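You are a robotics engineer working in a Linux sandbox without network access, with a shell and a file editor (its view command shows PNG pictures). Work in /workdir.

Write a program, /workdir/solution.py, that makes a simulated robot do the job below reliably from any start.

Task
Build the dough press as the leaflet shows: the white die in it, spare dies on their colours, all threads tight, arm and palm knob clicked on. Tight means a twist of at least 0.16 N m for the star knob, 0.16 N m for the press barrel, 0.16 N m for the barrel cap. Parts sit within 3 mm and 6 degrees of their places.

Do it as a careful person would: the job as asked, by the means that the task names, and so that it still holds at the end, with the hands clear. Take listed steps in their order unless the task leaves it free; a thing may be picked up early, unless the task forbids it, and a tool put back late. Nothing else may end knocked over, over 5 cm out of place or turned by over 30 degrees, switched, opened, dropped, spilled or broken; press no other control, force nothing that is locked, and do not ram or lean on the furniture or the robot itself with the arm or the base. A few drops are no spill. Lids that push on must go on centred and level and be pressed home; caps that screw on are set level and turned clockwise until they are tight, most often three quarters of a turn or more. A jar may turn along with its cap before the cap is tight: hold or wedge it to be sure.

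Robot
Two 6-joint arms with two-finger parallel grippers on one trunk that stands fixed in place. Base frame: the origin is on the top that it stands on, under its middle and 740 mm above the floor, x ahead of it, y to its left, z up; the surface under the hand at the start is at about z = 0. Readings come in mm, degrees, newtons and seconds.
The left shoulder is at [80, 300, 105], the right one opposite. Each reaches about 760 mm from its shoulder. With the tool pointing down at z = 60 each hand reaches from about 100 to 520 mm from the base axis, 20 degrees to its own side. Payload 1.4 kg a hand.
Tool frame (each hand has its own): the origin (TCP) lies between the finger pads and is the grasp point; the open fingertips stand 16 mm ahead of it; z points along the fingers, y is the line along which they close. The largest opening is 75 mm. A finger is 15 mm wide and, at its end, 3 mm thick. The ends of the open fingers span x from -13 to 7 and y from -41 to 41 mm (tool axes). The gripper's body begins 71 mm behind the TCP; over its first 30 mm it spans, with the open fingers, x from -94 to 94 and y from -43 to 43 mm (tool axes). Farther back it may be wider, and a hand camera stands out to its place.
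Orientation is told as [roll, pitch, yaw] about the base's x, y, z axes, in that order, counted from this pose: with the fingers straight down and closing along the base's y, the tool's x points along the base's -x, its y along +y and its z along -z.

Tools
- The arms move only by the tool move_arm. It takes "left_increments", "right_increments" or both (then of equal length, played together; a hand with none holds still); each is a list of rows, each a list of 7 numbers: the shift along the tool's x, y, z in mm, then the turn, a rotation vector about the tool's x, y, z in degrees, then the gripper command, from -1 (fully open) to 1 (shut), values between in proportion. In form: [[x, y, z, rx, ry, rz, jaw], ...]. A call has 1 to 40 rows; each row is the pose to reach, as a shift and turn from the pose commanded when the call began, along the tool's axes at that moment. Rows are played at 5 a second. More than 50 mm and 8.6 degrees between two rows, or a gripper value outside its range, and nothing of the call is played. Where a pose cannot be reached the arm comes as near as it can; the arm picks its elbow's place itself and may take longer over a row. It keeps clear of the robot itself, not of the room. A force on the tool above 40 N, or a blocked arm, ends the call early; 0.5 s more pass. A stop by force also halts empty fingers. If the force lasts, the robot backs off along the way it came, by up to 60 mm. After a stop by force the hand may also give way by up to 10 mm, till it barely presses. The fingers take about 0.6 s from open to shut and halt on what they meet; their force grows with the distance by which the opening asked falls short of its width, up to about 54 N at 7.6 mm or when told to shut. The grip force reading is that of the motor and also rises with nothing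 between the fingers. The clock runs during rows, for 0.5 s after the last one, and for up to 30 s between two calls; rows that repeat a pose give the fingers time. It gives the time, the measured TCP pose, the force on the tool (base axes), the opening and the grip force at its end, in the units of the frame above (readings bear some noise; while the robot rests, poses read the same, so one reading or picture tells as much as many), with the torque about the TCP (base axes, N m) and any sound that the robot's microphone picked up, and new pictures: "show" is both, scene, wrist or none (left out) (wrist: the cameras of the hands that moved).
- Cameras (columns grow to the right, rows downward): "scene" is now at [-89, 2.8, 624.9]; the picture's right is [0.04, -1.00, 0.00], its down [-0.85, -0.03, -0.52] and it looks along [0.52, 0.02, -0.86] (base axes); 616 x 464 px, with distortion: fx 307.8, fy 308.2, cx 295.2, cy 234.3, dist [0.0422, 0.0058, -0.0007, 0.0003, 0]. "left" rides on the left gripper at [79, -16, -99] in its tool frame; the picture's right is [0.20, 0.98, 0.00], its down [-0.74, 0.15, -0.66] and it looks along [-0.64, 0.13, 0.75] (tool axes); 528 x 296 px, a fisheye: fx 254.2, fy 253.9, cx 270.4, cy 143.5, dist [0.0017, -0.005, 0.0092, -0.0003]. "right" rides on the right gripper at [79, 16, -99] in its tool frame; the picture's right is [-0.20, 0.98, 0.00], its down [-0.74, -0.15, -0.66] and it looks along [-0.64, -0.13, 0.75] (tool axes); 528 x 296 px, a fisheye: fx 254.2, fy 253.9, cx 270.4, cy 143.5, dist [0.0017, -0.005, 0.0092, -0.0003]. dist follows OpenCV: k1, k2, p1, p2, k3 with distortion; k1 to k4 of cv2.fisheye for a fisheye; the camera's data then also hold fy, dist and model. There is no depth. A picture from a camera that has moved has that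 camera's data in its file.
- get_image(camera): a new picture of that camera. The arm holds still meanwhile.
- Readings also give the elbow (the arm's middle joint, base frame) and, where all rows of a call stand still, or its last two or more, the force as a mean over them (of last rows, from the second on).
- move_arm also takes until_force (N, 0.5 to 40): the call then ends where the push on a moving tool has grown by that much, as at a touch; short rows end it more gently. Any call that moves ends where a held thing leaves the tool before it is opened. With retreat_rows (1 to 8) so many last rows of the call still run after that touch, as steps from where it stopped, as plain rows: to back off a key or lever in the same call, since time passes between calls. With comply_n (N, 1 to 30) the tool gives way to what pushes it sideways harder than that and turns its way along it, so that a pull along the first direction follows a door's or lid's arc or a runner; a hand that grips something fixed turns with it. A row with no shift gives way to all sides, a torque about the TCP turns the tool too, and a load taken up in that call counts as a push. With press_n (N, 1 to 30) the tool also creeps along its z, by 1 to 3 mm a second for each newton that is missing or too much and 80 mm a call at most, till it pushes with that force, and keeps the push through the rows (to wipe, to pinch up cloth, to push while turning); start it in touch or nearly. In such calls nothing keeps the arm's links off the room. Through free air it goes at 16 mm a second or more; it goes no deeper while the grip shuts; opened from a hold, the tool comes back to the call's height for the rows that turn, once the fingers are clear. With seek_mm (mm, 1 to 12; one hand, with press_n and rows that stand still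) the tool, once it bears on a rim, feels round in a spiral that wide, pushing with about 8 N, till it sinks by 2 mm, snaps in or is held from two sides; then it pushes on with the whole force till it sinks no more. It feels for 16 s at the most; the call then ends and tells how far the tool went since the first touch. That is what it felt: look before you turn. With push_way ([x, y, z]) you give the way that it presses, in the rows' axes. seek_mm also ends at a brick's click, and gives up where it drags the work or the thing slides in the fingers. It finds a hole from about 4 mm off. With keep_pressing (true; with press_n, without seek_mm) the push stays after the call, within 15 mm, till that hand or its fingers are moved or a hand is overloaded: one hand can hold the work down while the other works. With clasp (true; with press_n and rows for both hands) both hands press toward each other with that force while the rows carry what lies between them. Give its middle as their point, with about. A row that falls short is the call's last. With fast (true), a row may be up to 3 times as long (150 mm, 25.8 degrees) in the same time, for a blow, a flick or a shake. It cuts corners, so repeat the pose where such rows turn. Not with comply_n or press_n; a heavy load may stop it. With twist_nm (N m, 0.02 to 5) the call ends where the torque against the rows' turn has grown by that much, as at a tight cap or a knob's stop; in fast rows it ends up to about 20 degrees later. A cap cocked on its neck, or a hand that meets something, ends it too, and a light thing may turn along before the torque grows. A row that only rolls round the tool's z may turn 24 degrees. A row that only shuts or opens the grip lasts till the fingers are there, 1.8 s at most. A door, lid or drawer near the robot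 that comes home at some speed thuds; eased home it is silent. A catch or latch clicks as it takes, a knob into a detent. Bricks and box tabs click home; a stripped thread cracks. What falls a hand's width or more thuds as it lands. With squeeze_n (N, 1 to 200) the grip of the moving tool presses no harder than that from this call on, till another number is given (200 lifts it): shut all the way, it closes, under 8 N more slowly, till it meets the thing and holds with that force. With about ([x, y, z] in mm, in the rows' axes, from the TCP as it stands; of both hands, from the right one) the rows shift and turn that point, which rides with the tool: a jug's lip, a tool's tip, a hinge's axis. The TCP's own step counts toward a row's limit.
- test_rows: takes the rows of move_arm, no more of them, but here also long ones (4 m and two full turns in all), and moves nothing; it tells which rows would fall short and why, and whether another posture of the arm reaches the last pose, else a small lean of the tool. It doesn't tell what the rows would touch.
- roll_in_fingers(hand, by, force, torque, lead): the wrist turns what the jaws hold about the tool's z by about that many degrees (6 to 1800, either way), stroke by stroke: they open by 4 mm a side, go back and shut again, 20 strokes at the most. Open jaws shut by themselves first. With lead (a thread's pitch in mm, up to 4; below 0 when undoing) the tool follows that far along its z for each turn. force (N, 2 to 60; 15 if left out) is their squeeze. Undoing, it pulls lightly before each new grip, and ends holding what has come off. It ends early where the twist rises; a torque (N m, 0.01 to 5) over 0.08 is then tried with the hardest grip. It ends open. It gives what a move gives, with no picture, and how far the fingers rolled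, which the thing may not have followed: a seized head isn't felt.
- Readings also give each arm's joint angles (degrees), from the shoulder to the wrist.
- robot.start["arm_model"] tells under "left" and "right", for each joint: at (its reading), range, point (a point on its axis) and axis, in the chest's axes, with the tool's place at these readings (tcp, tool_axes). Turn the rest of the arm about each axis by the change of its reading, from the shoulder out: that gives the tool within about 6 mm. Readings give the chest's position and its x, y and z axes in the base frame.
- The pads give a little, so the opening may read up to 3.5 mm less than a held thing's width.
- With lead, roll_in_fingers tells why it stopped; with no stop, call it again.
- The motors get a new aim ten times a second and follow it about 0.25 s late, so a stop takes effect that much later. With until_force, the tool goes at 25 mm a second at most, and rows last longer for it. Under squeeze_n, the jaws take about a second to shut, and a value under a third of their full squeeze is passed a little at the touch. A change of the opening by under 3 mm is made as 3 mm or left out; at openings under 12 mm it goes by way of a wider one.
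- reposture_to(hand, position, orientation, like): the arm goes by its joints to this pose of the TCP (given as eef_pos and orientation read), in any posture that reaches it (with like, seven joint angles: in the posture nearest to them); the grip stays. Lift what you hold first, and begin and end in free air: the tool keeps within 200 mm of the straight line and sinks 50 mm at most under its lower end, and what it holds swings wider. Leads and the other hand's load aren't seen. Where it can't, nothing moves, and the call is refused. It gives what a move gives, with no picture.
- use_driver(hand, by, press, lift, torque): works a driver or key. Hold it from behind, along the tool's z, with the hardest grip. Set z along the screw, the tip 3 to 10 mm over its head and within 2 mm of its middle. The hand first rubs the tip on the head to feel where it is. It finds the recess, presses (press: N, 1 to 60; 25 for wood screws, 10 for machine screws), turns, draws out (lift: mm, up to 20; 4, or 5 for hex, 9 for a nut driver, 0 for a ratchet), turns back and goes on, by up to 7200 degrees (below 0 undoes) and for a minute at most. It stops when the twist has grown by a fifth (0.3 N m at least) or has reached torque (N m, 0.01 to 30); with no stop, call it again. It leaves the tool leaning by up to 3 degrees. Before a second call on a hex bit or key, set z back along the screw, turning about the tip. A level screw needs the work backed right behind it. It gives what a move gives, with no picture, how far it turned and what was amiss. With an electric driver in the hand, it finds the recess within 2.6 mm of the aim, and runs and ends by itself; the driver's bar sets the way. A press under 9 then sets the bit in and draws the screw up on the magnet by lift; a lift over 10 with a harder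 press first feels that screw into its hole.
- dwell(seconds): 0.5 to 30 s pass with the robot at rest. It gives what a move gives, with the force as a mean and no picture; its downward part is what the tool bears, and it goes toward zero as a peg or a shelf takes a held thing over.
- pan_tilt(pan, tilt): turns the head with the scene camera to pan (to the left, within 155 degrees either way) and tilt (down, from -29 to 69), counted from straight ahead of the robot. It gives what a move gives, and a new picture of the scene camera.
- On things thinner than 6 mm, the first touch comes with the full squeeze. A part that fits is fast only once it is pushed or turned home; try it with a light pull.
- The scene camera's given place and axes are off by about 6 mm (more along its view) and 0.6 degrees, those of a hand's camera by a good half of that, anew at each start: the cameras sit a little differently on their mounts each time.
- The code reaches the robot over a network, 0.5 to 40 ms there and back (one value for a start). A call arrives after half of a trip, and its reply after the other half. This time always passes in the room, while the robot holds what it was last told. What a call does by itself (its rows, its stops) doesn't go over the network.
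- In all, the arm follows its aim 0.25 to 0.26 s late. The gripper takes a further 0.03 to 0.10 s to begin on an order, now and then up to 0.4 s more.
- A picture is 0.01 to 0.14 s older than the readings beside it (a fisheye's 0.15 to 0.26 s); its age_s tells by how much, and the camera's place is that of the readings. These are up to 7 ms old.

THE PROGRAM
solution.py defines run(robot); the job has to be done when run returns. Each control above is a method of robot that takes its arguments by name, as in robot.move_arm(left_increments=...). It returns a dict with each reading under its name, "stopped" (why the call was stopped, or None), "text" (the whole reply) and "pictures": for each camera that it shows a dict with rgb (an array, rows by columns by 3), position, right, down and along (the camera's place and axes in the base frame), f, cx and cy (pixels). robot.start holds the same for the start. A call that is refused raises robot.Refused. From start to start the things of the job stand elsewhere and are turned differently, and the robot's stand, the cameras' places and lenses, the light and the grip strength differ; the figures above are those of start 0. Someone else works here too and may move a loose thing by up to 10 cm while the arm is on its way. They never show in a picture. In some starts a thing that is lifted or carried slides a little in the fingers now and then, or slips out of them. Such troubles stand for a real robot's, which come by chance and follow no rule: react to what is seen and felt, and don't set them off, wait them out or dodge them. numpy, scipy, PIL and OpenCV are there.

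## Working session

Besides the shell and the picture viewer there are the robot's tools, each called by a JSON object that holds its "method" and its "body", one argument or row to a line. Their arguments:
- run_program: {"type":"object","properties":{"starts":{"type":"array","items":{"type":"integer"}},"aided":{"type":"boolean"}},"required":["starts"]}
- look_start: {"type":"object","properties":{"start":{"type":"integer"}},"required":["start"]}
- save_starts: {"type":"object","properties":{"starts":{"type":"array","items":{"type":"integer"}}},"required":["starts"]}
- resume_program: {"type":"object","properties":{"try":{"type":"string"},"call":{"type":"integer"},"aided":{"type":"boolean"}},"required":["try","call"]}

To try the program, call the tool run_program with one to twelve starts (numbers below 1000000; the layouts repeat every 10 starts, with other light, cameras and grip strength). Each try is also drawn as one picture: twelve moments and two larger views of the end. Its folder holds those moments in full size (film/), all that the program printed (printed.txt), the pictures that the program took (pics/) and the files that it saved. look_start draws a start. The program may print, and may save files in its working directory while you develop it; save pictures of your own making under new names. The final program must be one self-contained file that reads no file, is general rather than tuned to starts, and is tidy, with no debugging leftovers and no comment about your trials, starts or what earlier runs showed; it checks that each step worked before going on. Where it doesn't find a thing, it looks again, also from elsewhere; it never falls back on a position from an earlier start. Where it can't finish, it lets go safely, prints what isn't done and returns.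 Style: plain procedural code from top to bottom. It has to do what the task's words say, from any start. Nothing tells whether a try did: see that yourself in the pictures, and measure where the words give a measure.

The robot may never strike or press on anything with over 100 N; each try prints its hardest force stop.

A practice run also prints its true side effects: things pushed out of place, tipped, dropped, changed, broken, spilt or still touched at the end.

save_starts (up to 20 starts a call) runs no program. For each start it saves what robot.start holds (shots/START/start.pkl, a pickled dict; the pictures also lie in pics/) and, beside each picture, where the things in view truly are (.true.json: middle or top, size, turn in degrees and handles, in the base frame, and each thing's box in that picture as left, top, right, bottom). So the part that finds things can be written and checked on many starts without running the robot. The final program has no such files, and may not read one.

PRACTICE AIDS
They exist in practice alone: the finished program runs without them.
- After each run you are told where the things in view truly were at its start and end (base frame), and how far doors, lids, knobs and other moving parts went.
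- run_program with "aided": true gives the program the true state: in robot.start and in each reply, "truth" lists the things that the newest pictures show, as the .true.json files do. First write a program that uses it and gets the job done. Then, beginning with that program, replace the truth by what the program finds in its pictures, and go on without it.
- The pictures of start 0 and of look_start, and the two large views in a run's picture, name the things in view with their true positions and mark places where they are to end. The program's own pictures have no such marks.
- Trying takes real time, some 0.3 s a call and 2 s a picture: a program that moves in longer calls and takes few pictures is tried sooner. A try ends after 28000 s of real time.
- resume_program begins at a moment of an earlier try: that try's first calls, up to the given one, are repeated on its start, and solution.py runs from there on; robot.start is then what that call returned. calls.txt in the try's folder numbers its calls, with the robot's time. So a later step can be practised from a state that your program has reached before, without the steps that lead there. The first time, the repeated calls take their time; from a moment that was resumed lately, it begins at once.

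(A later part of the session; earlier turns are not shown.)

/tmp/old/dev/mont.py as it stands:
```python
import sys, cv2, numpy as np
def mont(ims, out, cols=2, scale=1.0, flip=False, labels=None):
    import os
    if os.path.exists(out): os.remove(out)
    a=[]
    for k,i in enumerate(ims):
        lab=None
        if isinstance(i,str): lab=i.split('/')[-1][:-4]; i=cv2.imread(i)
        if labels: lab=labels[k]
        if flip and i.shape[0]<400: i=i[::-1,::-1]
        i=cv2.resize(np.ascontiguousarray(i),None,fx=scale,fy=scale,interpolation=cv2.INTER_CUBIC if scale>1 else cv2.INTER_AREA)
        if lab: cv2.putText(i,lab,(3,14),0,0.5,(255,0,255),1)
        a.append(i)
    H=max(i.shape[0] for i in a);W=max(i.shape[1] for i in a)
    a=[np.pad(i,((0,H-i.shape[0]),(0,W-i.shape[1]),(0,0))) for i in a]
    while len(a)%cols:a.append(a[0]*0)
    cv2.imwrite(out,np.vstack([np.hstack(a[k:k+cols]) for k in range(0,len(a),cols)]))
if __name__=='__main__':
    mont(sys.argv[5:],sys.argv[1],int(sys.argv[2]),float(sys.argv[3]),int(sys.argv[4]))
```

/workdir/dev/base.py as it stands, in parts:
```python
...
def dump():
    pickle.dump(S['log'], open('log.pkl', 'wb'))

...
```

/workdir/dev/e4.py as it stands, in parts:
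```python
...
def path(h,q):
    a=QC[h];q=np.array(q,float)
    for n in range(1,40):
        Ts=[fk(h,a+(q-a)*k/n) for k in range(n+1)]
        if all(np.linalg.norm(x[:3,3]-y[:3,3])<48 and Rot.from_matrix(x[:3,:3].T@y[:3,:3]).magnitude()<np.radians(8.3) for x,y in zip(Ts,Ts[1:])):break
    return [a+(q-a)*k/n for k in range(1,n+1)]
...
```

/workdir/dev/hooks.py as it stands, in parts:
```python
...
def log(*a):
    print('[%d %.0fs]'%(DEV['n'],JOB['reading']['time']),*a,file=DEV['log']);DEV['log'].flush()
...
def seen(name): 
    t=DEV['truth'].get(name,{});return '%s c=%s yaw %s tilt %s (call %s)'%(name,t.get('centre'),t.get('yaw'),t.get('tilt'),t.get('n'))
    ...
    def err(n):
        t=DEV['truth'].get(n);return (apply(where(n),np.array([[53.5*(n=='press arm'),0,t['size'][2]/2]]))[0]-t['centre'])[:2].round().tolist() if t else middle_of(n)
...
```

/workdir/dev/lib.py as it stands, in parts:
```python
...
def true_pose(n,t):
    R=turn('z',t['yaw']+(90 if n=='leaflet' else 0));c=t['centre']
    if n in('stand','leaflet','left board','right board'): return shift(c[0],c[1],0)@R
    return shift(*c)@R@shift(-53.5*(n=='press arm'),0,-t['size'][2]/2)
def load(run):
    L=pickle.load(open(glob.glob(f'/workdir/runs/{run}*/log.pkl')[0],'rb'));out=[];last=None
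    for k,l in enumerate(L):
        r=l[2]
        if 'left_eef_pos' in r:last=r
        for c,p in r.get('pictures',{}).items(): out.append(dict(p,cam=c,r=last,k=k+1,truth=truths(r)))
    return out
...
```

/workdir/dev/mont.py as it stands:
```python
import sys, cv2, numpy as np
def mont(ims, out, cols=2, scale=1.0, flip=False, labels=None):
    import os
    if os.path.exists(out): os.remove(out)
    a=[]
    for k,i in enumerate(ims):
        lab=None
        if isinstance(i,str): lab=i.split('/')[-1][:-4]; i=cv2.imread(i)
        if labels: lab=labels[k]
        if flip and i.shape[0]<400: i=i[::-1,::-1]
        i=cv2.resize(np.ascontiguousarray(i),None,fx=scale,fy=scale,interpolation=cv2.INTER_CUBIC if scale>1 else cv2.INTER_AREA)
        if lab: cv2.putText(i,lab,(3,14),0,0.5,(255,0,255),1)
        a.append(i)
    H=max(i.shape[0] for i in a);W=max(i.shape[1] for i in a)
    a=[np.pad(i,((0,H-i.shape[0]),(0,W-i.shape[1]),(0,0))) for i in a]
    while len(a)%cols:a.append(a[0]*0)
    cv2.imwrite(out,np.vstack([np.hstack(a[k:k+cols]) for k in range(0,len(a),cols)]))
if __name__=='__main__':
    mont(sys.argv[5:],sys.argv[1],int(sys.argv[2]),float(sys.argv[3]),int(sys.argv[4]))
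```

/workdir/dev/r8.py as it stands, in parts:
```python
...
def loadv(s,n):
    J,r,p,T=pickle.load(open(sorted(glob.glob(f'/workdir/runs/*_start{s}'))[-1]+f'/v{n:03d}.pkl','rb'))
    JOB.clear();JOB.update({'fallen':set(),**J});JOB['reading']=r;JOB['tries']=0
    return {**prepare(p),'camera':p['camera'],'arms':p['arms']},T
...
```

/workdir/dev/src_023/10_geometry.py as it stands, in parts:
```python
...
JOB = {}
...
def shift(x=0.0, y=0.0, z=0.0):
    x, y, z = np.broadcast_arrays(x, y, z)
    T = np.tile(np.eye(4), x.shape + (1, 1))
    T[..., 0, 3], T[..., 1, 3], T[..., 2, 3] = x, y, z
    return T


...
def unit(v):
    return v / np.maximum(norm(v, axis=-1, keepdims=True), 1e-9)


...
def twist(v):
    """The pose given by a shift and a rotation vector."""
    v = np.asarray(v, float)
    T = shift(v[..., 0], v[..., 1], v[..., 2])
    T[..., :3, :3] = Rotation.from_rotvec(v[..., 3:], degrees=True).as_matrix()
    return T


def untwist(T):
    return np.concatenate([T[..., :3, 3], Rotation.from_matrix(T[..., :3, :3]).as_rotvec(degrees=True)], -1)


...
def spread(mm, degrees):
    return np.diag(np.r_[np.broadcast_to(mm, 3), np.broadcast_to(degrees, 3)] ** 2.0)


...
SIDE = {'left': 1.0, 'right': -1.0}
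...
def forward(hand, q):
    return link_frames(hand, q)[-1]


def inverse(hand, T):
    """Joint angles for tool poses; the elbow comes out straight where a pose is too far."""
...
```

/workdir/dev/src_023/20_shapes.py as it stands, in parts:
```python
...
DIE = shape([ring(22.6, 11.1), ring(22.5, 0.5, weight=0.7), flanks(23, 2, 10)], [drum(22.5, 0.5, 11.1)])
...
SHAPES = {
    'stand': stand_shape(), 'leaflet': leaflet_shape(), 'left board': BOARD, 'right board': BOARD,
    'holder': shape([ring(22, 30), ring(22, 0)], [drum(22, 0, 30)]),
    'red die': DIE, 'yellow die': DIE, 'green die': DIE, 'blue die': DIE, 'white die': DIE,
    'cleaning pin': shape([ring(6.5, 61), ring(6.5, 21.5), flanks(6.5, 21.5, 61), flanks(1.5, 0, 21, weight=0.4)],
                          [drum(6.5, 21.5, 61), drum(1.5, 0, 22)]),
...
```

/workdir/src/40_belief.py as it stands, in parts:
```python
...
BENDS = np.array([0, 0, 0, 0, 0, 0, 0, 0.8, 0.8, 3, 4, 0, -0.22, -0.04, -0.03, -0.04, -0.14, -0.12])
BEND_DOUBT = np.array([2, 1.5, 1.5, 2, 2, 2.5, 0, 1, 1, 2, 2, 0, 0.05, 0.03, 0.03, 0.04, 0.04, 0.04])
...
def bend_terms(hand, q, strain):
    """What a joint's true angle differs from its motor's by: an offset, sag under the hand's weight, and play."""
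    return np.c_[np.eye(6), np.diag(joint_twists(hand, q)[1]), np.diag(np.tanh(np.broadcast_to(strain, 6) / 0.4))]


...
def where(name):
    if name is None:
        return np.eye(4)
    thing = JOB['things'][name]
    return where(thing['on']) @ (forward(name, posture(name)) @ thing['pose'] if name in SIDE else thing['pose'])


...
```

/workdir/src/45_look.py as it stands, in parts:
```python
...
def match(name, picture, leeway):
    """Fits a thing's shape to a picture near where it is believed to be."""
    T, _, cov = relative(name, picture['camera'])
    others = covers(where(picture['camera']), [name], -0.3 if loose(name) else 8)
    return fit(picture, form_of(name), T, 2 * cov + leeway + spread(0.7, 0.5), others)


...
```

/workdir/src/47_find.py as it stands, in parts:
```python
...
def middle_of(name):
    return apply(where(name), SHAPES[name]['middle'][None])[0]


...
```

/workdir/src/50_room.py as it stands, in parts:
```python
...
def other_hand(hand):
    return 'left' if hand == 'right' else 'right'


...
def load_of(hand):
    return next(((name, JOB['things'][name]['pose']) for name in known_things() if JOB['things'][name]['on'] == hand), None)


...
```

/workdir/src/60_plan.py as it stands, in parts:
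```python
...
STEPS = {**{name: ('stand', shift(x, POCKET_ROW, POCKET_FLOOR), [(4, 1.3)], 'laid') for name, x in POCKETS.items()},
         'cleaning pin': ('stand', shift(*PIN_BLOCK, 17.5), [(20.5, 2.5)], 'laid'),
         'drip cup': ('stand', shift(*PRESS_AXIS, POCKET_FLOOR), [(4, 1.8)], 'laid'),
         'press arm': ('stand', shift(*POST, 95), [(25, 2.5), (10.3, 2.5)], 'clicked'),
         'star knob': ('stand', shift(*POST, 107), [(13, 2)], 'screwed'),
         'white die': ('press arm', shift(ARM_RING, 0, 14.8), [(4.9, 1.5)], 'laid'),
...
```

View /tmp/a.png

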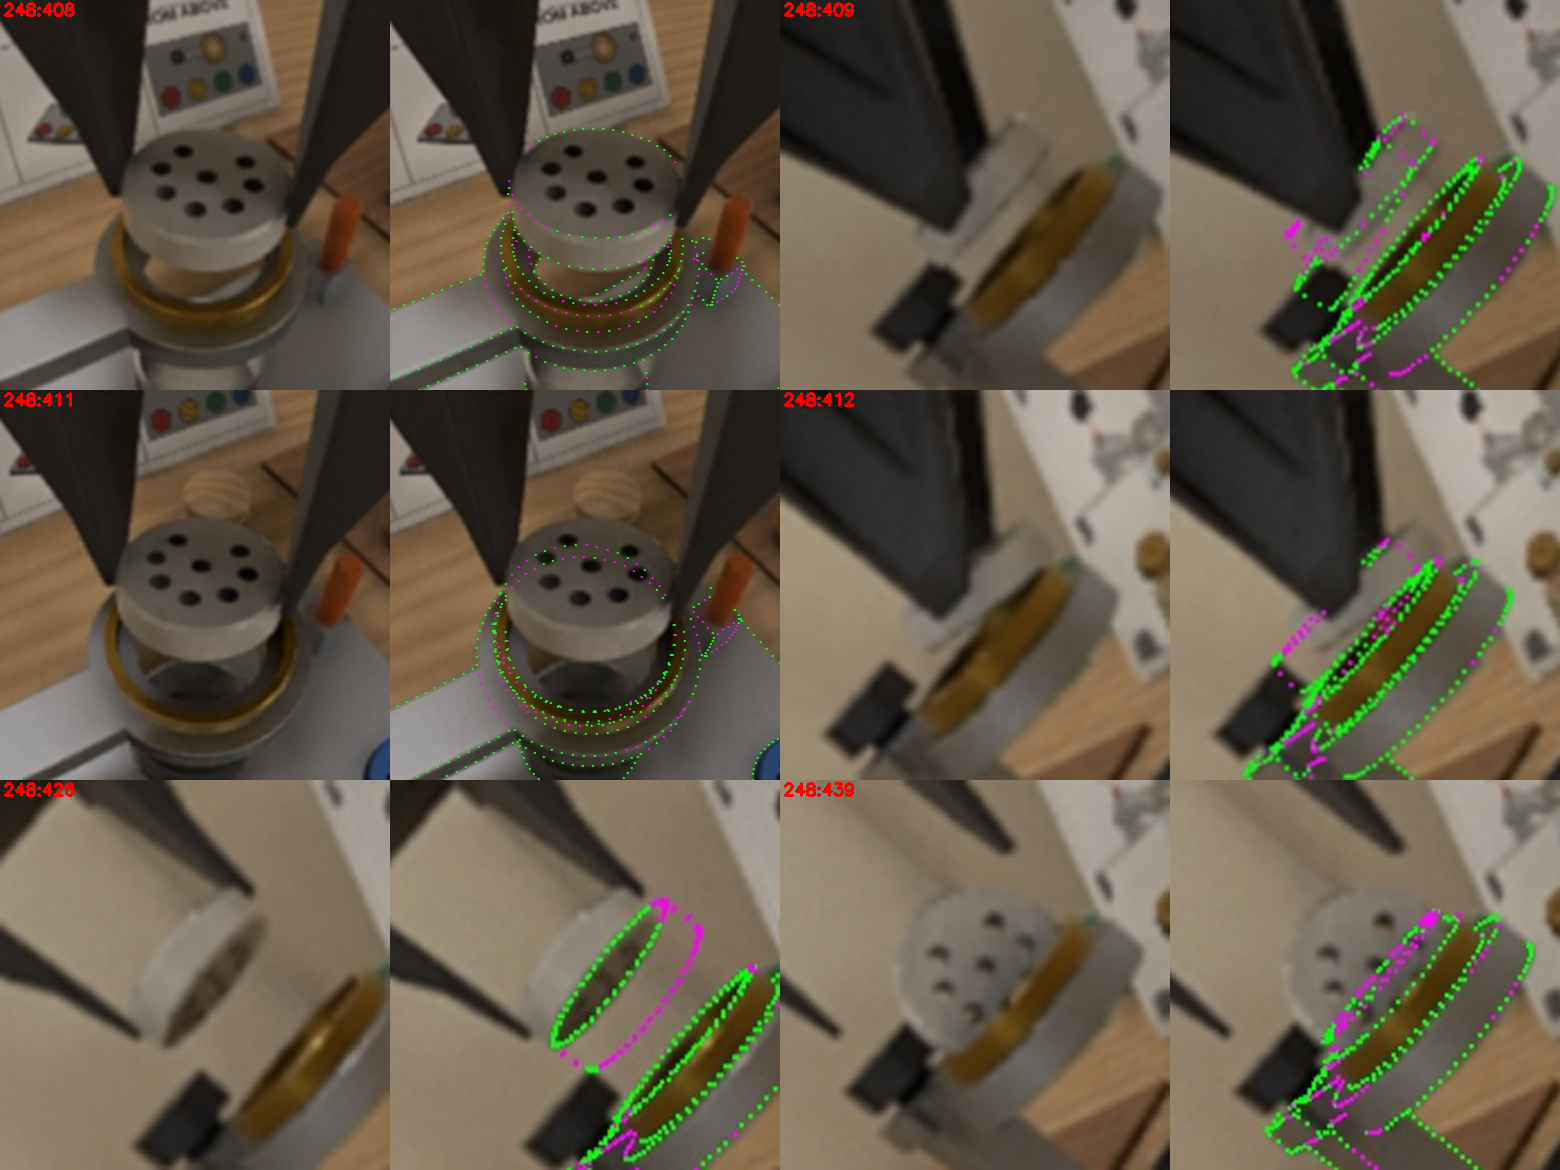

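```bash
cd /workdir/dev; cat > an5.py <<'E'
from lib import *
import re,collections
rows=[]
for d in sorted(glob.glob('../runs/02[124]_*'))+glob.glob('../runs/019_*'):
    if not os.path.exists(d+'/log.txt'): continue
    for l in open(d+'/log.txt'):
        m=re.match(r'\[(\d+) \d+s\] spot (.*) (left|right) +(True|False) m ([\d.]+) n (\d+) s ([\d.]+)',l)
        if m and m[2] in STEPS and os.path.exists(d+'/v%03d.pkl'%int(m[1])):
            J,r,p,T=pickle.load(open(d+'/v%03d.pkl'%int(m[1]),'rb'));JOB.clear();JOB.update(J);n=m[2]
            if J['things'][n]['on']==other_hand(m[3]):
                s=unit(middle_of(n)-where(m[3]+' camera')[:3,3]);rows.append((n if SHAPES[n] is not DIE or n=='white die' else 'die',round(np.degrees(np.arcsin(-s[2]))/12)*12,float(m[5]),int(m[6]),m[4]=='True',d[-3:]))
G=collections.defaultdict(list)
for r in rows: G[r[:2]].append(r)
for k in sorted(G): a=G[k];print(k,len(a),'m %.2f min %.2f n %d ok %.2f'%(np.mean([x[2] for x in a]),min(x[2] for x in a),np.mean([x[3] for x in a]),np.mean([x[4] for x in a])),sorted({x[5] for x in a}))
print()
for d in sorted(glob.glob('../runs/01[4-9]_*')+glob.glob('../runs/02[1234]_*')):
    f=sorted(glob.glob(d+'/v*.pkl'))
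    if len(f)>12:
        J=pickle.load(open(f[min(len(f)-1,60)],'rb'))[0]
        if len(J['left']['bends'])==18: print(d[-12:],J['left']['bends'][:6].round(1),J['right']['bends'][:6].round(1),untwist(J['things']['left foot']['pose']@shift(60,300)).round(1)[2:5],untwist(J['things']['right foot']['pose']@shift(60,-300)).round(1)[2:5])
E
OMP_NUM_THREADS=1 python3 an5.py
```

```text
('barrel', -12) 7 m 0.84 min 0.78 n 145 ok 1.00 ['202', '221', '223', '224', '249']
('barrel', 0) 18 m 0.75 min 0.67 n 129 ok 1.00 ['202', '221', '223', '224', '249']
('barrel cap', -12) 4 m 0.80 min 0.77 n 67 ok 1.00 ['202', '221', '224', '249']
('barrel cap', 0) 9 m 0.81 min 0.74 n 59 ok 1.00 ['202', '221', '224', '249']
('barrel cap', 12) 12 m 0.68 min 0.54 n 67 ok 1.00 ['202', '221', '224', '249']
('cleaning pin', 0) 13 m 0.82 min 0.76 n 26 ok 1.00 ['220', '221', '224']
('cleaning pin', 12) 30 m 0.80 min 0.62 n 21 ok 1.00 ['202', '210', '220', '223', '248', '249']
('die', 0) 67 m 0.77 min 0.57 n 46 ok 1.00 ['211', '213', '214', '221', '223', '224', '245', '249']
('die', 12) 87 m 0.73 min 0.54 n 46 ok 1.00 ['200', '201', '202', '203', '210', '214', '220', '221', '223', '224', '248', '249']
('die', 24) 97 m 0.73 min 0.50 n 36 ok 1.00 ['201', '202', '203', '210', '220', '221', '223', '224', '248', '249']
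('die', 36) 3 m 0.72 min 0.69 n 29 ok 1.00 ['220']
('drip cup', 12) 21 m 0.67 min 0.60 n 65 ok 1.00 ['202', '210', '221', '223', '224', '248', '249']
('palm knob', 0) 12 m 0.65 min 0.57 n 68 ok 1.00 ['202', '221', '224', '249']
('plunger', -12) 13 m 0.60 min 0.50 n 105 ok 1.00 ['202', '221', '224', '249']
('press arm', 0) 20 m 0.71 min 0.57 n 240 ok 1.00 ['202', '221', '223', '248', '249']
('press arm', 12) 8 m 0.64 min 0.61 n 285 ok 1.00 ['202', '210', '221', '224', '248', '249']
('press arm', 24) 7 m 0.67 min 0.60 n 305 ok 1.00 ['210', '224']
('star knob', 0) 27 m 0.70 min 0.62 n 52 ok 1.00 ['202', '221', '223', '224', '248', '249']
('white die', 0) 30 m 0.64 min 0.46 n 46 ok 0.87 ['202', '221', '223', '224', '248', '249']

/014_start11 [-0.4  0.8  0.2 -1.2 -1.8 -4.2] [ 0.3  0.4 -0.9  1.1  2.  -0.6] [ 1.6 -0.1 -1. ] [ 0.3 -0.2 -0.1]
/015_start11 [-0.4  1.   0.1 -1.  -1.8 -4.2] [ 0.4 -0.  -0.6  1.1  2.2 -0.4] [ 0.9 -0.2 -1.1] [-0.8 -0.1 -0.1]
/016_start11 [-0.4  0.8  0.2 -1.2 -1.8 -4.3] [ 0.2 -0.2 -0.5  1.1  2.1 -0.5] [ 1.  -0.1 -1.1] [ 0.4 -0.2 -0. ]
/017_start36 [-1.4  0.6 -0.7  0.8 -2.7  1.9] [0. 0. 0. 0. 0. 0.] [ 0.4  0.2 -0.4] [0. 0. 0.]
019_start200 [-0.8  0.2  0.2  0.  -1.7 -2. ] [-0.2  0.7  0.3  0.6  0.9 -4.2] [ 0.6 -0.  -0.3] [ 0.9 -0.2 -0.1]
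019_start201 [ 0.1  0.4  0.  -0.9 -1.8 -4.2] [ 0.3  0.1 -0.4  1.2  2.1 -0.7] [ 0.6  0.  -0.9] [ 0.9 -0.2 -0.1]
019_start202 [ 0.2 -0.1  0.5 -1.1 -0.6  1. ] [-0.5 -0.1 -0.1  1.7  0.7 -1. ] [ 0.4  0.1 -0.8] [ 0.1 -0.1 -0.1]
019_start203 [-0.1  0.2 -0.2  0.1  1.9 -3.5] [ 0.3  0.2 -0.  -1.3 -0.5 -1.1] [ 0.5  0.2 -0.6] [ 1.5 -0.2 -0.5]
021_start210 [-0.3  0.1  0.1  0.5 -1.9 -1.7] [-0.5  0.6  0.8  0.7  0.  -4.3] [-0.8  0.  -0.5] [-0.1 -0.1 -0.7]
021_start211 [-0.2  0.6  0.2 -1.2 -1.8 -4.4] [-0.1 -0.1 -0.4  1.2  2.2 -0.7] [ 1.1 -0.1 -0.9] [ 0.6 -0.3  0.1]
021_start213 [ 0.   0.3  0.1 -0.1  1.8 -3.1] [ 0.4 -0.4  0.3 -1.3 -0.5 -0.9] [ 0.4  0.1 -0.7] [ 0.7 -0.4 -0.4]
021_start214 [-0.1  0.6  0.9  0.7  2.1 -2.5] [ 0.4  0.5 -0.  -2.3 -2.  -5.4] [ 2.2  0.2 -0.5] [ 0.2 -0.1 -1.2]
022_start220 [-0.4  0.2  0.2  0.  -1.7 -1.6] [-0.8  0.5  0.1  1.2 -0.  -4.4] [ 1.4  0.1 -0.3] [-0.2 -0.4 -0.7]
022_start221 [-0.1  0.8 -0.  -0.9 -1.8 -4.4] [ 0.   0.1 -0.5  1.3  2.1 -0.7] [ 0.1 -0.2 -1. ] [ 0.1 -0.1 -0.1]
022_start223 [ 0.   0.5 -0.4  0.4  1.9 -3.3] [ 0.2 -0.2  0.3 -1.3 -0.7 -1. ] [-0.7 -0.1 -0.7] [ 0.6 -0.2 -0.5]
022_start224 [-0.8  0.5 -0.1  1.3  1.9 -3.1] [ 0.6  0.7  0.1 -2.7 -1.9 -5.6] [-1.8  0.1 -0.9] [ 1.5 -0.3 -1.2]
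023_start230 [-0.2 -0.  -0.3  0.6 -1.9 -1.6] [-0.5  0.4  0.3  1.2 -0.1 -4.2] [-1.3  0.  -0.3] [ 0.  -0.3 -0.9]
023_start235 [ 1.1 -0.5  0.5 -1.6  1.1 -0.3] [-0.1  0.2 -0.5  1.3  2.   2.2] [-0.2  0.2 -0.9] [-2.6 -0.1 -0.7]
023_start237 [ 2.4 -0.6 -0.1 -7.1 -1.1  2.1] [ 0.9 -0.6  0.4 -4.   1.5 -4.6] [-2.1  0.3 -3.3] [ 0.2  0.2 -0.2]
023_start238 [ 0.4 -0.   0.1 -0.6  0.6  4.5] [-0.2  0.2 -0.4  0.1  0.  -1.4] [ 0.1 -0.1 -0.4] [-0.  -0.2 -0.4]
024_start245 [ 0.7 -0.3  0.2 -1.6  1.3 -0.5] [-0.2  0.9 -0.9  1.2  2.1  1.9] [-1.1 -0.1 -1.1] [ 1.2 -0.3 -0.4]
024_start247 [ 4.2 -5.1  1.7 -5.3  0.8  4.3] [ 2.  -0.8  0.8 -4.6  1.1 -3.4] [-2.2  0.5 -1.5] [ 0.7 -0.2 -0.7]
024_start248 [ 0.5 -0.2  0.1 -0.7  0.6  4.5] [-0.4  0.4 -0.1 -0.2 -0.2 -1.7] [-0.3 -0.1 -0.5] [-0.5 -0.  -0.9]
024_start249 [ 2.  -0.   0.2 -2.   0.   2.3] [-2.2  0.6  0.1  4.1  0.1  1.3] [-0.6 -0.3 -0.6] [ 0.3  0.1 -0.5]
```

```bash
cd /workdir/dev; cat > an6.py <<'E'
from r8 import *
out={}
for s in map(int,sys.argv[1:]):
    D=[];last={}
    for f in sorted(glob.glob(sorted(glob.glob(f'/workdir/runs/*_start{s}'))[-1]+'/v*.pkl')):
        n=int(f[-7:-4]);J,r,p,T=pickle.load(open(f,'rb'));h=p['camera'].split()[0]
        if h=='scene' or 'stand' not in T or n==0: continue
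        if h in last and norm(last[h]-J[h]['motors'])<10: continue
        pic,T=loadv(s,n);seen=match('stand',pic,spread(4,1.5))
        if seen and seen['match']>.68 and seen['amount']>200:
            last[h]=J[h]['motors'];S=true_pose('stand',T['stand'])
            D.append(dict(n=n,hand=h,m=J[h]['motors'],c=J[h]['command'],push=J[h]['push'],pose=seen['pose'],info=seen['information'],S=S,mount=J['things'][h+' camera']['pose'],load=load_of(h)))
    pickle.dump(D,open(f'/tmp/cal{s}.pkl','wb'));print(s,len(D),sum(d['hand']=='left' for d in D))
E
OMP_NUM_THREADS=1 python3 an6.py 237 247 & OMP_NUM_THREADS=1 python3 an6.py 249 224; wait
cat > an7.py <<'E'
from lib import *
for s in (237,247,249):
    D=pickle.load(open(f'/tmp/cal{s}.pkl','rb'))
    for h in SIDE:
        for d in [d for d in D if d['hand']==h][:11]:
            true=d['S']@inv(d['pose'])@inv(d['mount']);read=forward(h,d['m'])
            print(s,h[0],d['n'],d['m'].round(0),'err(tool)',untwist(inv(read)@true).round(1),'dq',(inverse(h,true)-d['m']).round(1))
E
python3 an7.py
```

```text
237 18 5
247 6 2
249 18 10
224 21 11
237 l 13 [ 38. -39. 128.  77.  90.  22.] err(tool) [ -3.6 -26.9  -8.    3.3  -9.7   0.6] dq [14.6 -6.   0.6 -4.1  6.6 12.7]
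237 l 15 [ 58.  11. 104.  72. 101. 103.] err(tool) [ 32.7 -13.3 -10.2   9.2  -0.1  -1.2] dq [ 6.8 -3.   3.  -7.6  2.2  6.3]
237 l 49 [ 25. -37. 137.  70.  94. -72.] err(tool) [-16.5   0.5 -11.7 -10.   -1.9  -1. ] dq [11.2 -8.5  2.  -2.3  5.1 10.9]
237 l 112 [ 31. -14. 110.  73.  93.  10.] err(tool) [ -4.4 -22.   -6.4  -0.2 -10.   -0.1] dq [ 7.7 -6.8  4.  -6.3  4.6  6.7]
237 l 148 [ 94.  24.  93.  51. 124.  59.] err(tool) [  4.8 -51.4 -16.9   4.5  -5.4  -4.3] dq [ 5.7  3.8 -5.4 -2.4  4.1  6.5]
237 r 8 [33. 18. 91. 80. 53. 17.] err(tool) [-3.3  2.5 11.1  1.  -4.2 -8. ] dq [ 2.7 -3.1  3.4 -6.8  1.9 -2. ]
237 r 10 [ 86.  31.  83.  52. 126.  66.] err(tool) [ 3.2 19.6 -9.3 -2.3 -3.2 -3.2] dq [ 2.8  1.5 -2.4 -1.4  2.6 -2.4]
237 r 76 [ 30.   5. 115.  64.  88.   5.] err(tool) [-6.9  7.5  2.1  1.5 -4.5 -5.6] dq [ 3.3 -2.4  2.1 -4.2  1.7 -2.2]
237 r 99 [ 14.   3. 112.  64.  58.   2.] err(tool) [-1.7  0.4  4.5  1.9 -3.8 -7.5] dq [ 2.3 -3.8  3.1 -5.   2.1 -2.6]
237 r 122 [ 60. -41. 136.  49.  89. -16.] err(tool) [-20.    7.7  -2.9   2.1  -3.9  -5.1] dq [ 7.7 -0.8 -0.4 -2.8  5.7  0.7]
237 r 127 [ 16. -10. 123.  66.  58.   5.] err(tool) [-2.8  0.4  4.9  1.6 -3.8 -7.6] dq [ 2.8 -3.6  2.2 -4.5  2.1 -2.2]
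237 r 164 [  9.  13. 106.  79.  41.   4.] err(tool) [ 0.1 -7.4 11.3  2.2 -2.7 -8.9] dq [ 2.2 -3.5  3.6 -6.2  1.7 -2.9]
237 r 166 [ 65. -14. 119.  73.  57.   6.] err(tool) [-11.    8.6  12.4   2.   -3.6  -7.6] dq [ 5.9 -1.5  0.9 -6.8  3.2  1.3]
237 r 201 [  9.  13. 107.  79.  41.   5.] err(tool) [ 0.9 -7.8 11.6  2.3 -2.7 -9. ] dq [ 2.3 -3.8  3.8 -6.3  1.9 -2.9]
237 r 203 [ 66. -13. 118.  71.  57.   8.] err(tool) [-10.6   8.3  11.4   1.9  -3.7  -7.5] dq [ 5.4 -1.5  0.8 -6.5  3.   0.8]
237 r 231 [ 79. -45. 141.  59.  74. -80.] err(tool) [-18.6 -17.5   0.4   4.5   0.7  -5.7] dq [ 9.3 -0.9 -0.  -5.2  6.   3.7]
247 l 14 [ 27. -21. 118.  80.  85.  48.] err(tool) [  7.  -16.1  -1.7   6.   -7.8   0.8] dq [ 7.4 -7.1  3.1 -5.9  3.4  7.1]
247 l 16 [ 58.  13. 102.  72. 100. 101.] err(tool) [ 31.4 -14.6  -9.4   9.1  -0.5  -1.5] dq [ 6.6 -3.   3.1 -7.6  2.4  6.5]
247 r 9 [32. 17. 92. 79. 53. 17.] err(tool) [-3.2  2.7 11.   1.2 -4.1 -8.1] dq [ 2.8 -3.   3.1 -6.6  2.1 -2.1]
247 r 11 [ 84.  32.  68.  70. 111.  69.] err(tool) [ 7.3 21.2 -5.6 -2.8 -2.8 -4.3] dq [ 2.8  1.8 -3.  -1.6  2.  -2.8]
247 r 30 [56. 10. 91. 78. 84. 83.] err(tool) [11.7 10.8  1.1 -4.1 -2.7 -5.8] dq [ 3.5 -1.1  0.8 -4.4  2.3 -2. ]
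247 r 32 [ 41.  12. 101.  58.  48. -62.] err(tool) [-13.5  -5.   10.    3.2   0.5  -8. ] dq [ 3.5 -2.3  2.5 -6.5  2.7 -1.3]
249 l 14 [  3.  -3. 107.  77.  67.  11.] err(tool) [-1.5  1.7  0.5  0.4 -2.3 -1.3] dq [-0.7 -1.9  1.7 -2.1  0.1  1.5]
249 l 16 [ 64.  20.  92.  68. 117.  94.] err(tool) [ 4.8 -3.9 -3.4  1.8  0.2 -3.1] dq [ 0.9 -1.2  1.5 -1.9 -0.   3.2]
249 l 20 [ 10.  23.  93.  66.  91. -21.] err(tool) [-1.7 -1.8  1.2 -0.8 -2.1 -2. ] dq [ 0.1 -1.7  2.3 -2.8  0.   2.1]
249 l 29 [ 42.  -7. 128.  61.  90. -90.] err(tool) [-4.  -0.9  0.1 -2.1  0.4 -2.3] dq [ 1.3 -1.8  1.6 -1.9  0.4  3.7]
249 l 56 [ 50.   7. 114.  61.  90. -57.] err(tool) [-5.9 -2.9  0.5 -2.  -1.  -2.6] dq [ 1.2 -1.4  1.5 -2.3  0.3  3.9]
249 l 83 [51. 22. 95. 65. 90. -6.] err(tool) [-3.7 -4.9  1.8 -0.4 -2.3 -2.3] dq [ 0.7 -1.4  2.  -2.9  0.2  3. ]
249 l 183 [ 41.  22.  89.  63.  85. -25.] err(tool) [-3.6 -5.9  1.9 -0.7 -1.9 -1.7] dq [ 0.8 -1.5  2.3 -2.9 -0.   2.7]
249 l 216 [ 26.   7.  91.  76.  72. -65.] err(tool) [-1.8 -2.1  0.1 -2.1 -0.4 -1.8] dq [ 0.6 -2.   2.2 -2.6  0.7  3.1]
249 l 232 [ 26.   6.  99.  68.  72. -65.] err(tool) [-0.7 -2.3 -0.6 -2.1 -0.6 -1.8] dq [ 0.4 -2.2  2.3 -2.5  0.5  2.9]
249 l 664 [ -3. -17. 126.  43.  20.  27.] err(tool) [ 4.  -0.2 -3.   0.1 -1.2  0. ] dq [-0.6 -2.3  1.6 -1.   0.2  1.4]
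249 r 9 [24. 22. 86. 78. 53. 21.] err(tool) [-5.7 -7.5 -7.8  2.   2.9  4.7] dq [-1.8  4.3 -5.1  6.4  1.1  0. ]
249 r 11 [ 75.  45.  52.  69. 115.  76.] err(tool) [-11.1 -22.7  13.3   5.1   0.5  -0.8] dq [-2.2  1.1 -0.3  3.8  0.4 -0.8]
249 r 57 [ 99.  28.  77.  67. 131.  90.] err(tool) [ -8.8 -26.9  17.    4.2  -0.7  -2.3] dq [-2.3 -1.6  4.5  0.5  0.6 -1.7]
249 r 87 [ 91. -26. 136.  32. 116.  37.] err(tool) [ 12.7 -30.1   6.9   3.9   3.7  -1.1] dq [-4.8 -0.5  2.   2.5 -1.8 -2.9]
249 r 144 [  1.   9. 108.  71.  37. -58.] err(tool) [-1.2 -1.3 -4.  -2.1  2.1  5. ] dq [-0.4  4.3 -4.7  5.7  0.7  0.6]
249 r 184 [ 22. -12. 136.  22.  40.  -6.] err(tool) [  6.5 -12.6  -2.6   0.3   3.3   5.6] dq [-2.3  4.7 -3.1  5.7 -0.5 -1.3]
249 r 217 [ 77.   8. 153. -71. 123.  83.] err(tool) [-16.  -29.    9.    4.4   0.4  -1.9] dq [-4.5  1.5  0.5  3.1 -4.3  0.6]
249 r 557 [ 27.  32.  80.  54.  50. -79.] err(tool) [15.8  4.6 -2.6 -3.8  1.   5.2] dq [-1.7  4.5 -6.   8.  -0.1 -0.2]
```

```bash
cd /workdir/dev; (OMP_NUM_THREADS=1 python3 an6.py 248 221 220 & OMP_NUM_THREADS=1 python3 an6.py 223 235 202; wait) >/dev/null
cat > an8.py <<'E'
from lib import *
from scipy.optimize import least_squares
def data(ss,h): return [d for s in ss for d in pickle.load(open(f'/tmp/cal{s}.pkl','rb')) if d['hand']==h and not d['load']]
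def fitm(D,h,sd_off,sd_foot,sd_tool):
    Ss=sorted({tuple(d['S'][:2,3]) for d in D})
    def res(p,only=False):
        o=p[:6];F=shift(60,300*SIDE[h])@twist(p[6:12])@shift(-60,-300*SIDE[h]);W=twist(p[12:18]);b=np.r_[o,BENDS[6:]+p[18:30]];r=[]
        for d in D:
            q=d['m']+bend_terms(h,d['m'],d['c']-d['m'])@b-0.08*d['push']
            pred=F@forward(h,q)@W;true=d['S']@twist([p[30],p[31],0,0,0,p[32]])@inv(d['pose'])@inv(d['mount'])
            r.append(untwist(inv(pred)@true))
        r=np.array(r)
        if only: return r
        return np.r_[(r/[1.2,1.2,1.2,.3,.3,.3]).ravel(),o/sd_off,p[6:12]/sd_foot,p[12:18]/sd_tool,p[18:30]/(BEND_DOUBT[6:]+1e-3),p[30:]/(.4,.4,.4)]
    R=least_squares(res,np.zeros(33));r=res(R.x,True)
    return 'cost %4.0f rms %.1f %.2f off %s foot %s tool %s'%(2*R.cost,np.sqrt((r[:,:3]**2).mean()),np.sqrt((r[:,3:]**2).mean()),R.x[:6].round(1),R.x[6:12].round(1),R.x[12:18].round(1))
if __name__=='__main__':
  for ss in ((237,247),(249,),(224,),(248,),(221,),(235,)):
    for h in SIDE:
        D=data(ss,h);print(ss,h,len(D))
        print('  now ',fitm(D,h,BEND_DOUBT[:6],np.array([1,1,2,.6,.6,.01]),np.array([1.5,1.5,2,.35,.35,.35])))
        print('  foot',fitm(D,h,np.full(6,4.),np.array([30,30,30,.6,.6,.01]),np.array([1.5,1.5,2,.35,.35,.35])))
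        print('  tool',fitm(D,h,np.full(6,4.),np.array([1,1,2,.6,.6,.01]),np.array([30,30,30,.35,.35,.35])))
E
OMP_NUM_THREADS=1 python3 an8.py
```

```text
(237, 247) left 6
  now  cost  261 rms 2.7 0.41 off [ 4.9 -1.6 -0.6 -5.4  0.8  2.6] foot [-6.   2.1 -5.1 -0.4 -2.6 -0. ] tool [-0.  -1.4  3.   0.1  0.2  0. ]
  foot cost   46 rms 0.5 0.38 off [ 0.2  0.3 -0.2 -9.   1.  -0. ] foot [-35.4  -3.4   2.5  -0.3  -1.2  -0. ] tool [-0.8 -0.4  0.9  0.  -0.2  0. ]
  tool cost  242 rms 2.6 0.43 off [ 5.2 -1.8 -1.6 -4.3  0.9  3.1] foot [-5.7  2.7 -3.9 -0.5 -2.7 -0. ] tool [-0.1 -1.9  9.1  0.   0.3 -0. ]
(237, 247) right 16
  now  cost   85 rms 0.8 0.23 off [ 2.6 -0.4 -0.3 -3.9  1.5 -4.4] foot [-2.  -0.8 -0.3  0.2 -0.4  0. ] tool [-0.6  0.1  0.5  0.1 -0.  -0.1]
  foot cost   50 rms 0.7 0.23 off [ 0.7 -0.3 -0.7 -3.9  1.6 -4.6] foot [-15.9   3.4  -0.2   0.1  -0.2   0. ] tool [-0.5  0.4  0.9  0.1 -0.  -0.1]
  tool cost   78 rms 0.8 0.22 off [ 2.6 -0.4 -0.2 -4.   1.5 -4.4] foot [-2.  -0.9  0.1  0.2 -0.4  0. ] tool [-0.7  0.2  0.5  0.1 -0.  -0. ]
(249,) left 5
  now  cost   17 rms 0.7 0.11 off [ 0.4 -0.7  0.8 -2.3 -0.1  2.1] foot [-1.5  0.9 -0.5 -0.3 -0.4 -0. ] tool [ 0.9  0.3 -0.8 -0.1 -0.  -0.1]
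  foot cost    3 rms 0.4 0.06 off [-0.  -0.5 -0.2 -1.8  0.   2. ] foot [-7.6  1.2 -1.6 -0.  -0.1  0. ] tool [-0.3  0.2  0.   0.1 -0.  -0. ]
  tool cost   14 rms 0.8 0.11 off [ 0.4 -0.8  1.1 -2.5 -0.   2.2] foot [-1.3  0.8  0.1 -0.3 -0.4 -0. ] tool [ 1.2  0.3 -1.2 -0.1 -0.  -0. ]
(249,) right 8
  now  cost   76 rms 0.9 0.19 off [-2.1  1.  -0.3  4.2  0.1  1.5] foot [ 2.9  1.6 -0.1 -0.3 -0.4 -0. ] tool [-1.4 -0.   1.7 -0.  -0.1  0. ]
  foot cost   16 rms 0.6 0.15 off [0.1 0.4 0.2 4.4 0.1 1.8] foot [21.5 -3.5 -3.1  0.  -0.7  0. ] tool [-0.5  0.5 -0.2  0.1 -0.1 -0. ]
  tool cost   69 rms 1.0 0.19 off [-2.1  1.  -0.4  4.3  0.1  1.6] foot [ 2.7  1.4 -0.4 -0.3 -0.5 -0. ] tool [-1.7  0.   2.  -0.  -0.1  0. ]
(224,) left 4
  now  cost   12 rms 0.6 0.14 off [ 0.2  0.7 -0.4  0.6  2.4 -3.3] foot [ 0.7 -0.4  0.3  0.4 -0.3 -0. ] tool [-1.6 -0.1 -0.  -0.1 -0.1  0.1]
  foot cost    5 rms 0.2 0.11 off [ 0.5 -0.1  0.6  0.8  2.3 -3.1] foot [ 5.8 -4.7 -0.2  0.2 -0.5 -0. ] tool [-0.4  0.2  0.1 -0.1 -0.1  0. ]
  tool cost    8 rms 0.6 0.13 off [ 0.2  0.9 -0.3  0.5  2.5 -3.3] foot [ 0.5 -0.3 -0.1  0.3 -0.3 -0. ] tool [-2.3 -0.3 -0.9 -0.1 -0.1  0. ]
(224,) right 9
  now  cost   33 rms 0.5 0.15 off [-0.   0.   0.7 -2.9 -1.7 -5.6] foot [-1.  -0.6 -0.5 -0.2 -1.3 -0. ] tool [-0.5  1.2 -1.7 -0.1 -0.  -0.2]
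  foot cost   19 rms 0.5 0.15 off [-0.8  0.3  0.4 -2.9 -1.6 -5.8] foot [-8.2  0.5  0.  -0.2 -1.1 -0. ] tool [-0.6  1.1 -0.6 -0.1 -0.  -0.1]
  tool cost   25 rms 0.6 0.15 off [-0.  -0.1  0.8 -3.  -1.6 -5.8] foot [-0.9 -0.5 -0.4 -0.2 -1.2 -0. ] tool [-0.7  1.7 -2.1 -0.1 -0.  -0. ]
(248,) left 8
  now  cost   18 rms 0.5 0.12 off [-0.  -0.4  0.4 -0.9  0.6  4.4] foot [-1.   1.  -1.  -0.1 -0.7  0. ] tool [ 0.4  0.6 -1.4  0.1 -0.  -0.1]
  foot cost    8 rms 0.4 0.12 off [-0.2 -0.2 -0.2 -0.6  0.7  4.4] foot [-4.1  2.7 -1.4  0.  -0.5  0. ] tool [-0.   0.  -0.1  0.2 -0.  -0. ]
  tool cost   14 rms 0.6 0.11 off [-0.  -0.5  0.7 -1.1  0.6  4.5] foot [-0.8  0.8 -1.  -0.1 -0.7  0. ] tool [ 0.5  0.7 -2.6  0.1  0.  -0. ]
(248,) right 15
  now  cost   18 rms 0.5 0.10 off [-0.1  0.2  0.  -0.2 -0.2 -1.5] foot [ 0.3 -0.1 -1.1 -0.2 -0.9 -0. ] tool [-0.8  0.1 -0.1 -0.  -0.  -0. ]
  foot cost   16 rms 0.5 0.10 off [ 0.3  0.1 -0.4  0.3 -0.2 -1.5] foot [ 3.6 -1.4 -3.6 -0.2 -0.9  0. ] tool [-0.8  0.4 -0.4 -0.  -0.  -0. ]
  tool cost   18 rms 0.5 0.10 off [-0.1  0.1  0.  -0.2 -0.2 -1.5] foot [ 0.3 -0.1 -1.2 -0.2 -0.9 -0. ] tool [-1.   0.1 -0.2 -0.  -0.  -0. ]
(221,) left 4
  now  cost   11 rms 0.4 0.17 off [-0.4  0.   0.2 -0.9 -1.9 -3.9] foot [-0.  -0.1 -0.6  0.3 -0.9  0. ] tool [-0.1  0.  -0.4 -0.   0.1  0.1]
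  foot cost    9 rms 0.4 0.16 off [-0.5 -0.  -0.4 -0.2 -1.9 -4. ] foot [-0.1 -0.2 -3.9  0.3 -0.9  0. ] tool [-0.3 -0.1 -0.5 -0.   0.1  0. ]
  tool cost    9 rms 0.4 0.16 off [-0.4  0.   0.3 -1.  -1.9 -4. ] foot [-0.  -0.1 -0.4  0.3 -0.9  0. ] tool [-0.3 -0.1 -0.7 -0.   0.1  0. ]
(221,) right 11
  now  cost   66 rms 0.9 0.34 off [ 0.3  0.3 -0.5  1.1  2.2 -0.4] foot [ 0.8  0.8 -0.5  0.  -0.3  0. ] tool [-0.6 -0.5  1.   0.1  0.2  0. ]
  foot cost   60 rms 0.9 0.33 off [ 0.8  0.1 -0.6  1.3  2.2 -0.3] foot [ 4.8  0.7 -2.2  0.1 -0.4  0. ] tool [-0.7 -0.4  0.2  0.1  0.2  0. ]
  tool cost   64 rms 0.9 0.34 off [ 0.3  0.3 -0.6  1.1  2.2 -0.3] foot [ 0.8  0.8 -0.5  0.  -0.3  0. ] tool [-0.6 -0.6  1.2  0.1  0.2 -0. ]
(235,) left 9
  now  cost   21 rms 0.4 0.15 off [ 1.3  0.   0.3 -1.9  1.6 -0.5] foot [-1.  -0.  -1.2 -0.2 -1.  -0. ] tool [-0.4  0.  -0.7  0.1  0.2  0. ]
  foot cost   14 rms 0.4 0.15 off [ 0.7 -0.  -0.  -1.6  1.6 -0.6] foot [-4.2 -1.9 -2.9 -0.1 -0.9 -0. ] tool [-0.8 -0.3 -1.   0.2  0.2  0. ]
  tool cost   19 rms 0.4 0.15 off [ 1.3 -0.   0.6 -2.1  1.6 -0.5] foot [-0.9 -0.  -1.1 -0.2 -1.  -0. ] tool [-0.5 -0.1 -1.6  0.2  0.2  0. ]
(235,) right 9
  now  cost   14 rms 0.5 0.12 off [-0.2  0.4  0.1  0.5  1.8  2.2] foot [ 0.5  0.3 -0.2 -0.2 -0.8 -0. ] tool [-0.5  0.3 -0.   0.1 -0.   0. ]
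  foot cost   10 rms 0.4 0.11 off [0.2 0.3 0.3 0.6 1.8 2.3] foot [ 4.2  0.  -1.1 -0.2 -0.9  0. ] tool [-0.3  0.1 -0.5  0.1  0.   0. ]
  tool cost   12 rms 0.5 0.12 off [-0.2  0.4  0.1  0.5  1.9  2.2] foot [ 0.5  0.2 -0.3 -0.2 -0.8 -0. ] tool [-0.7  0.3 -0.   0.1 -0.   0. ]
```

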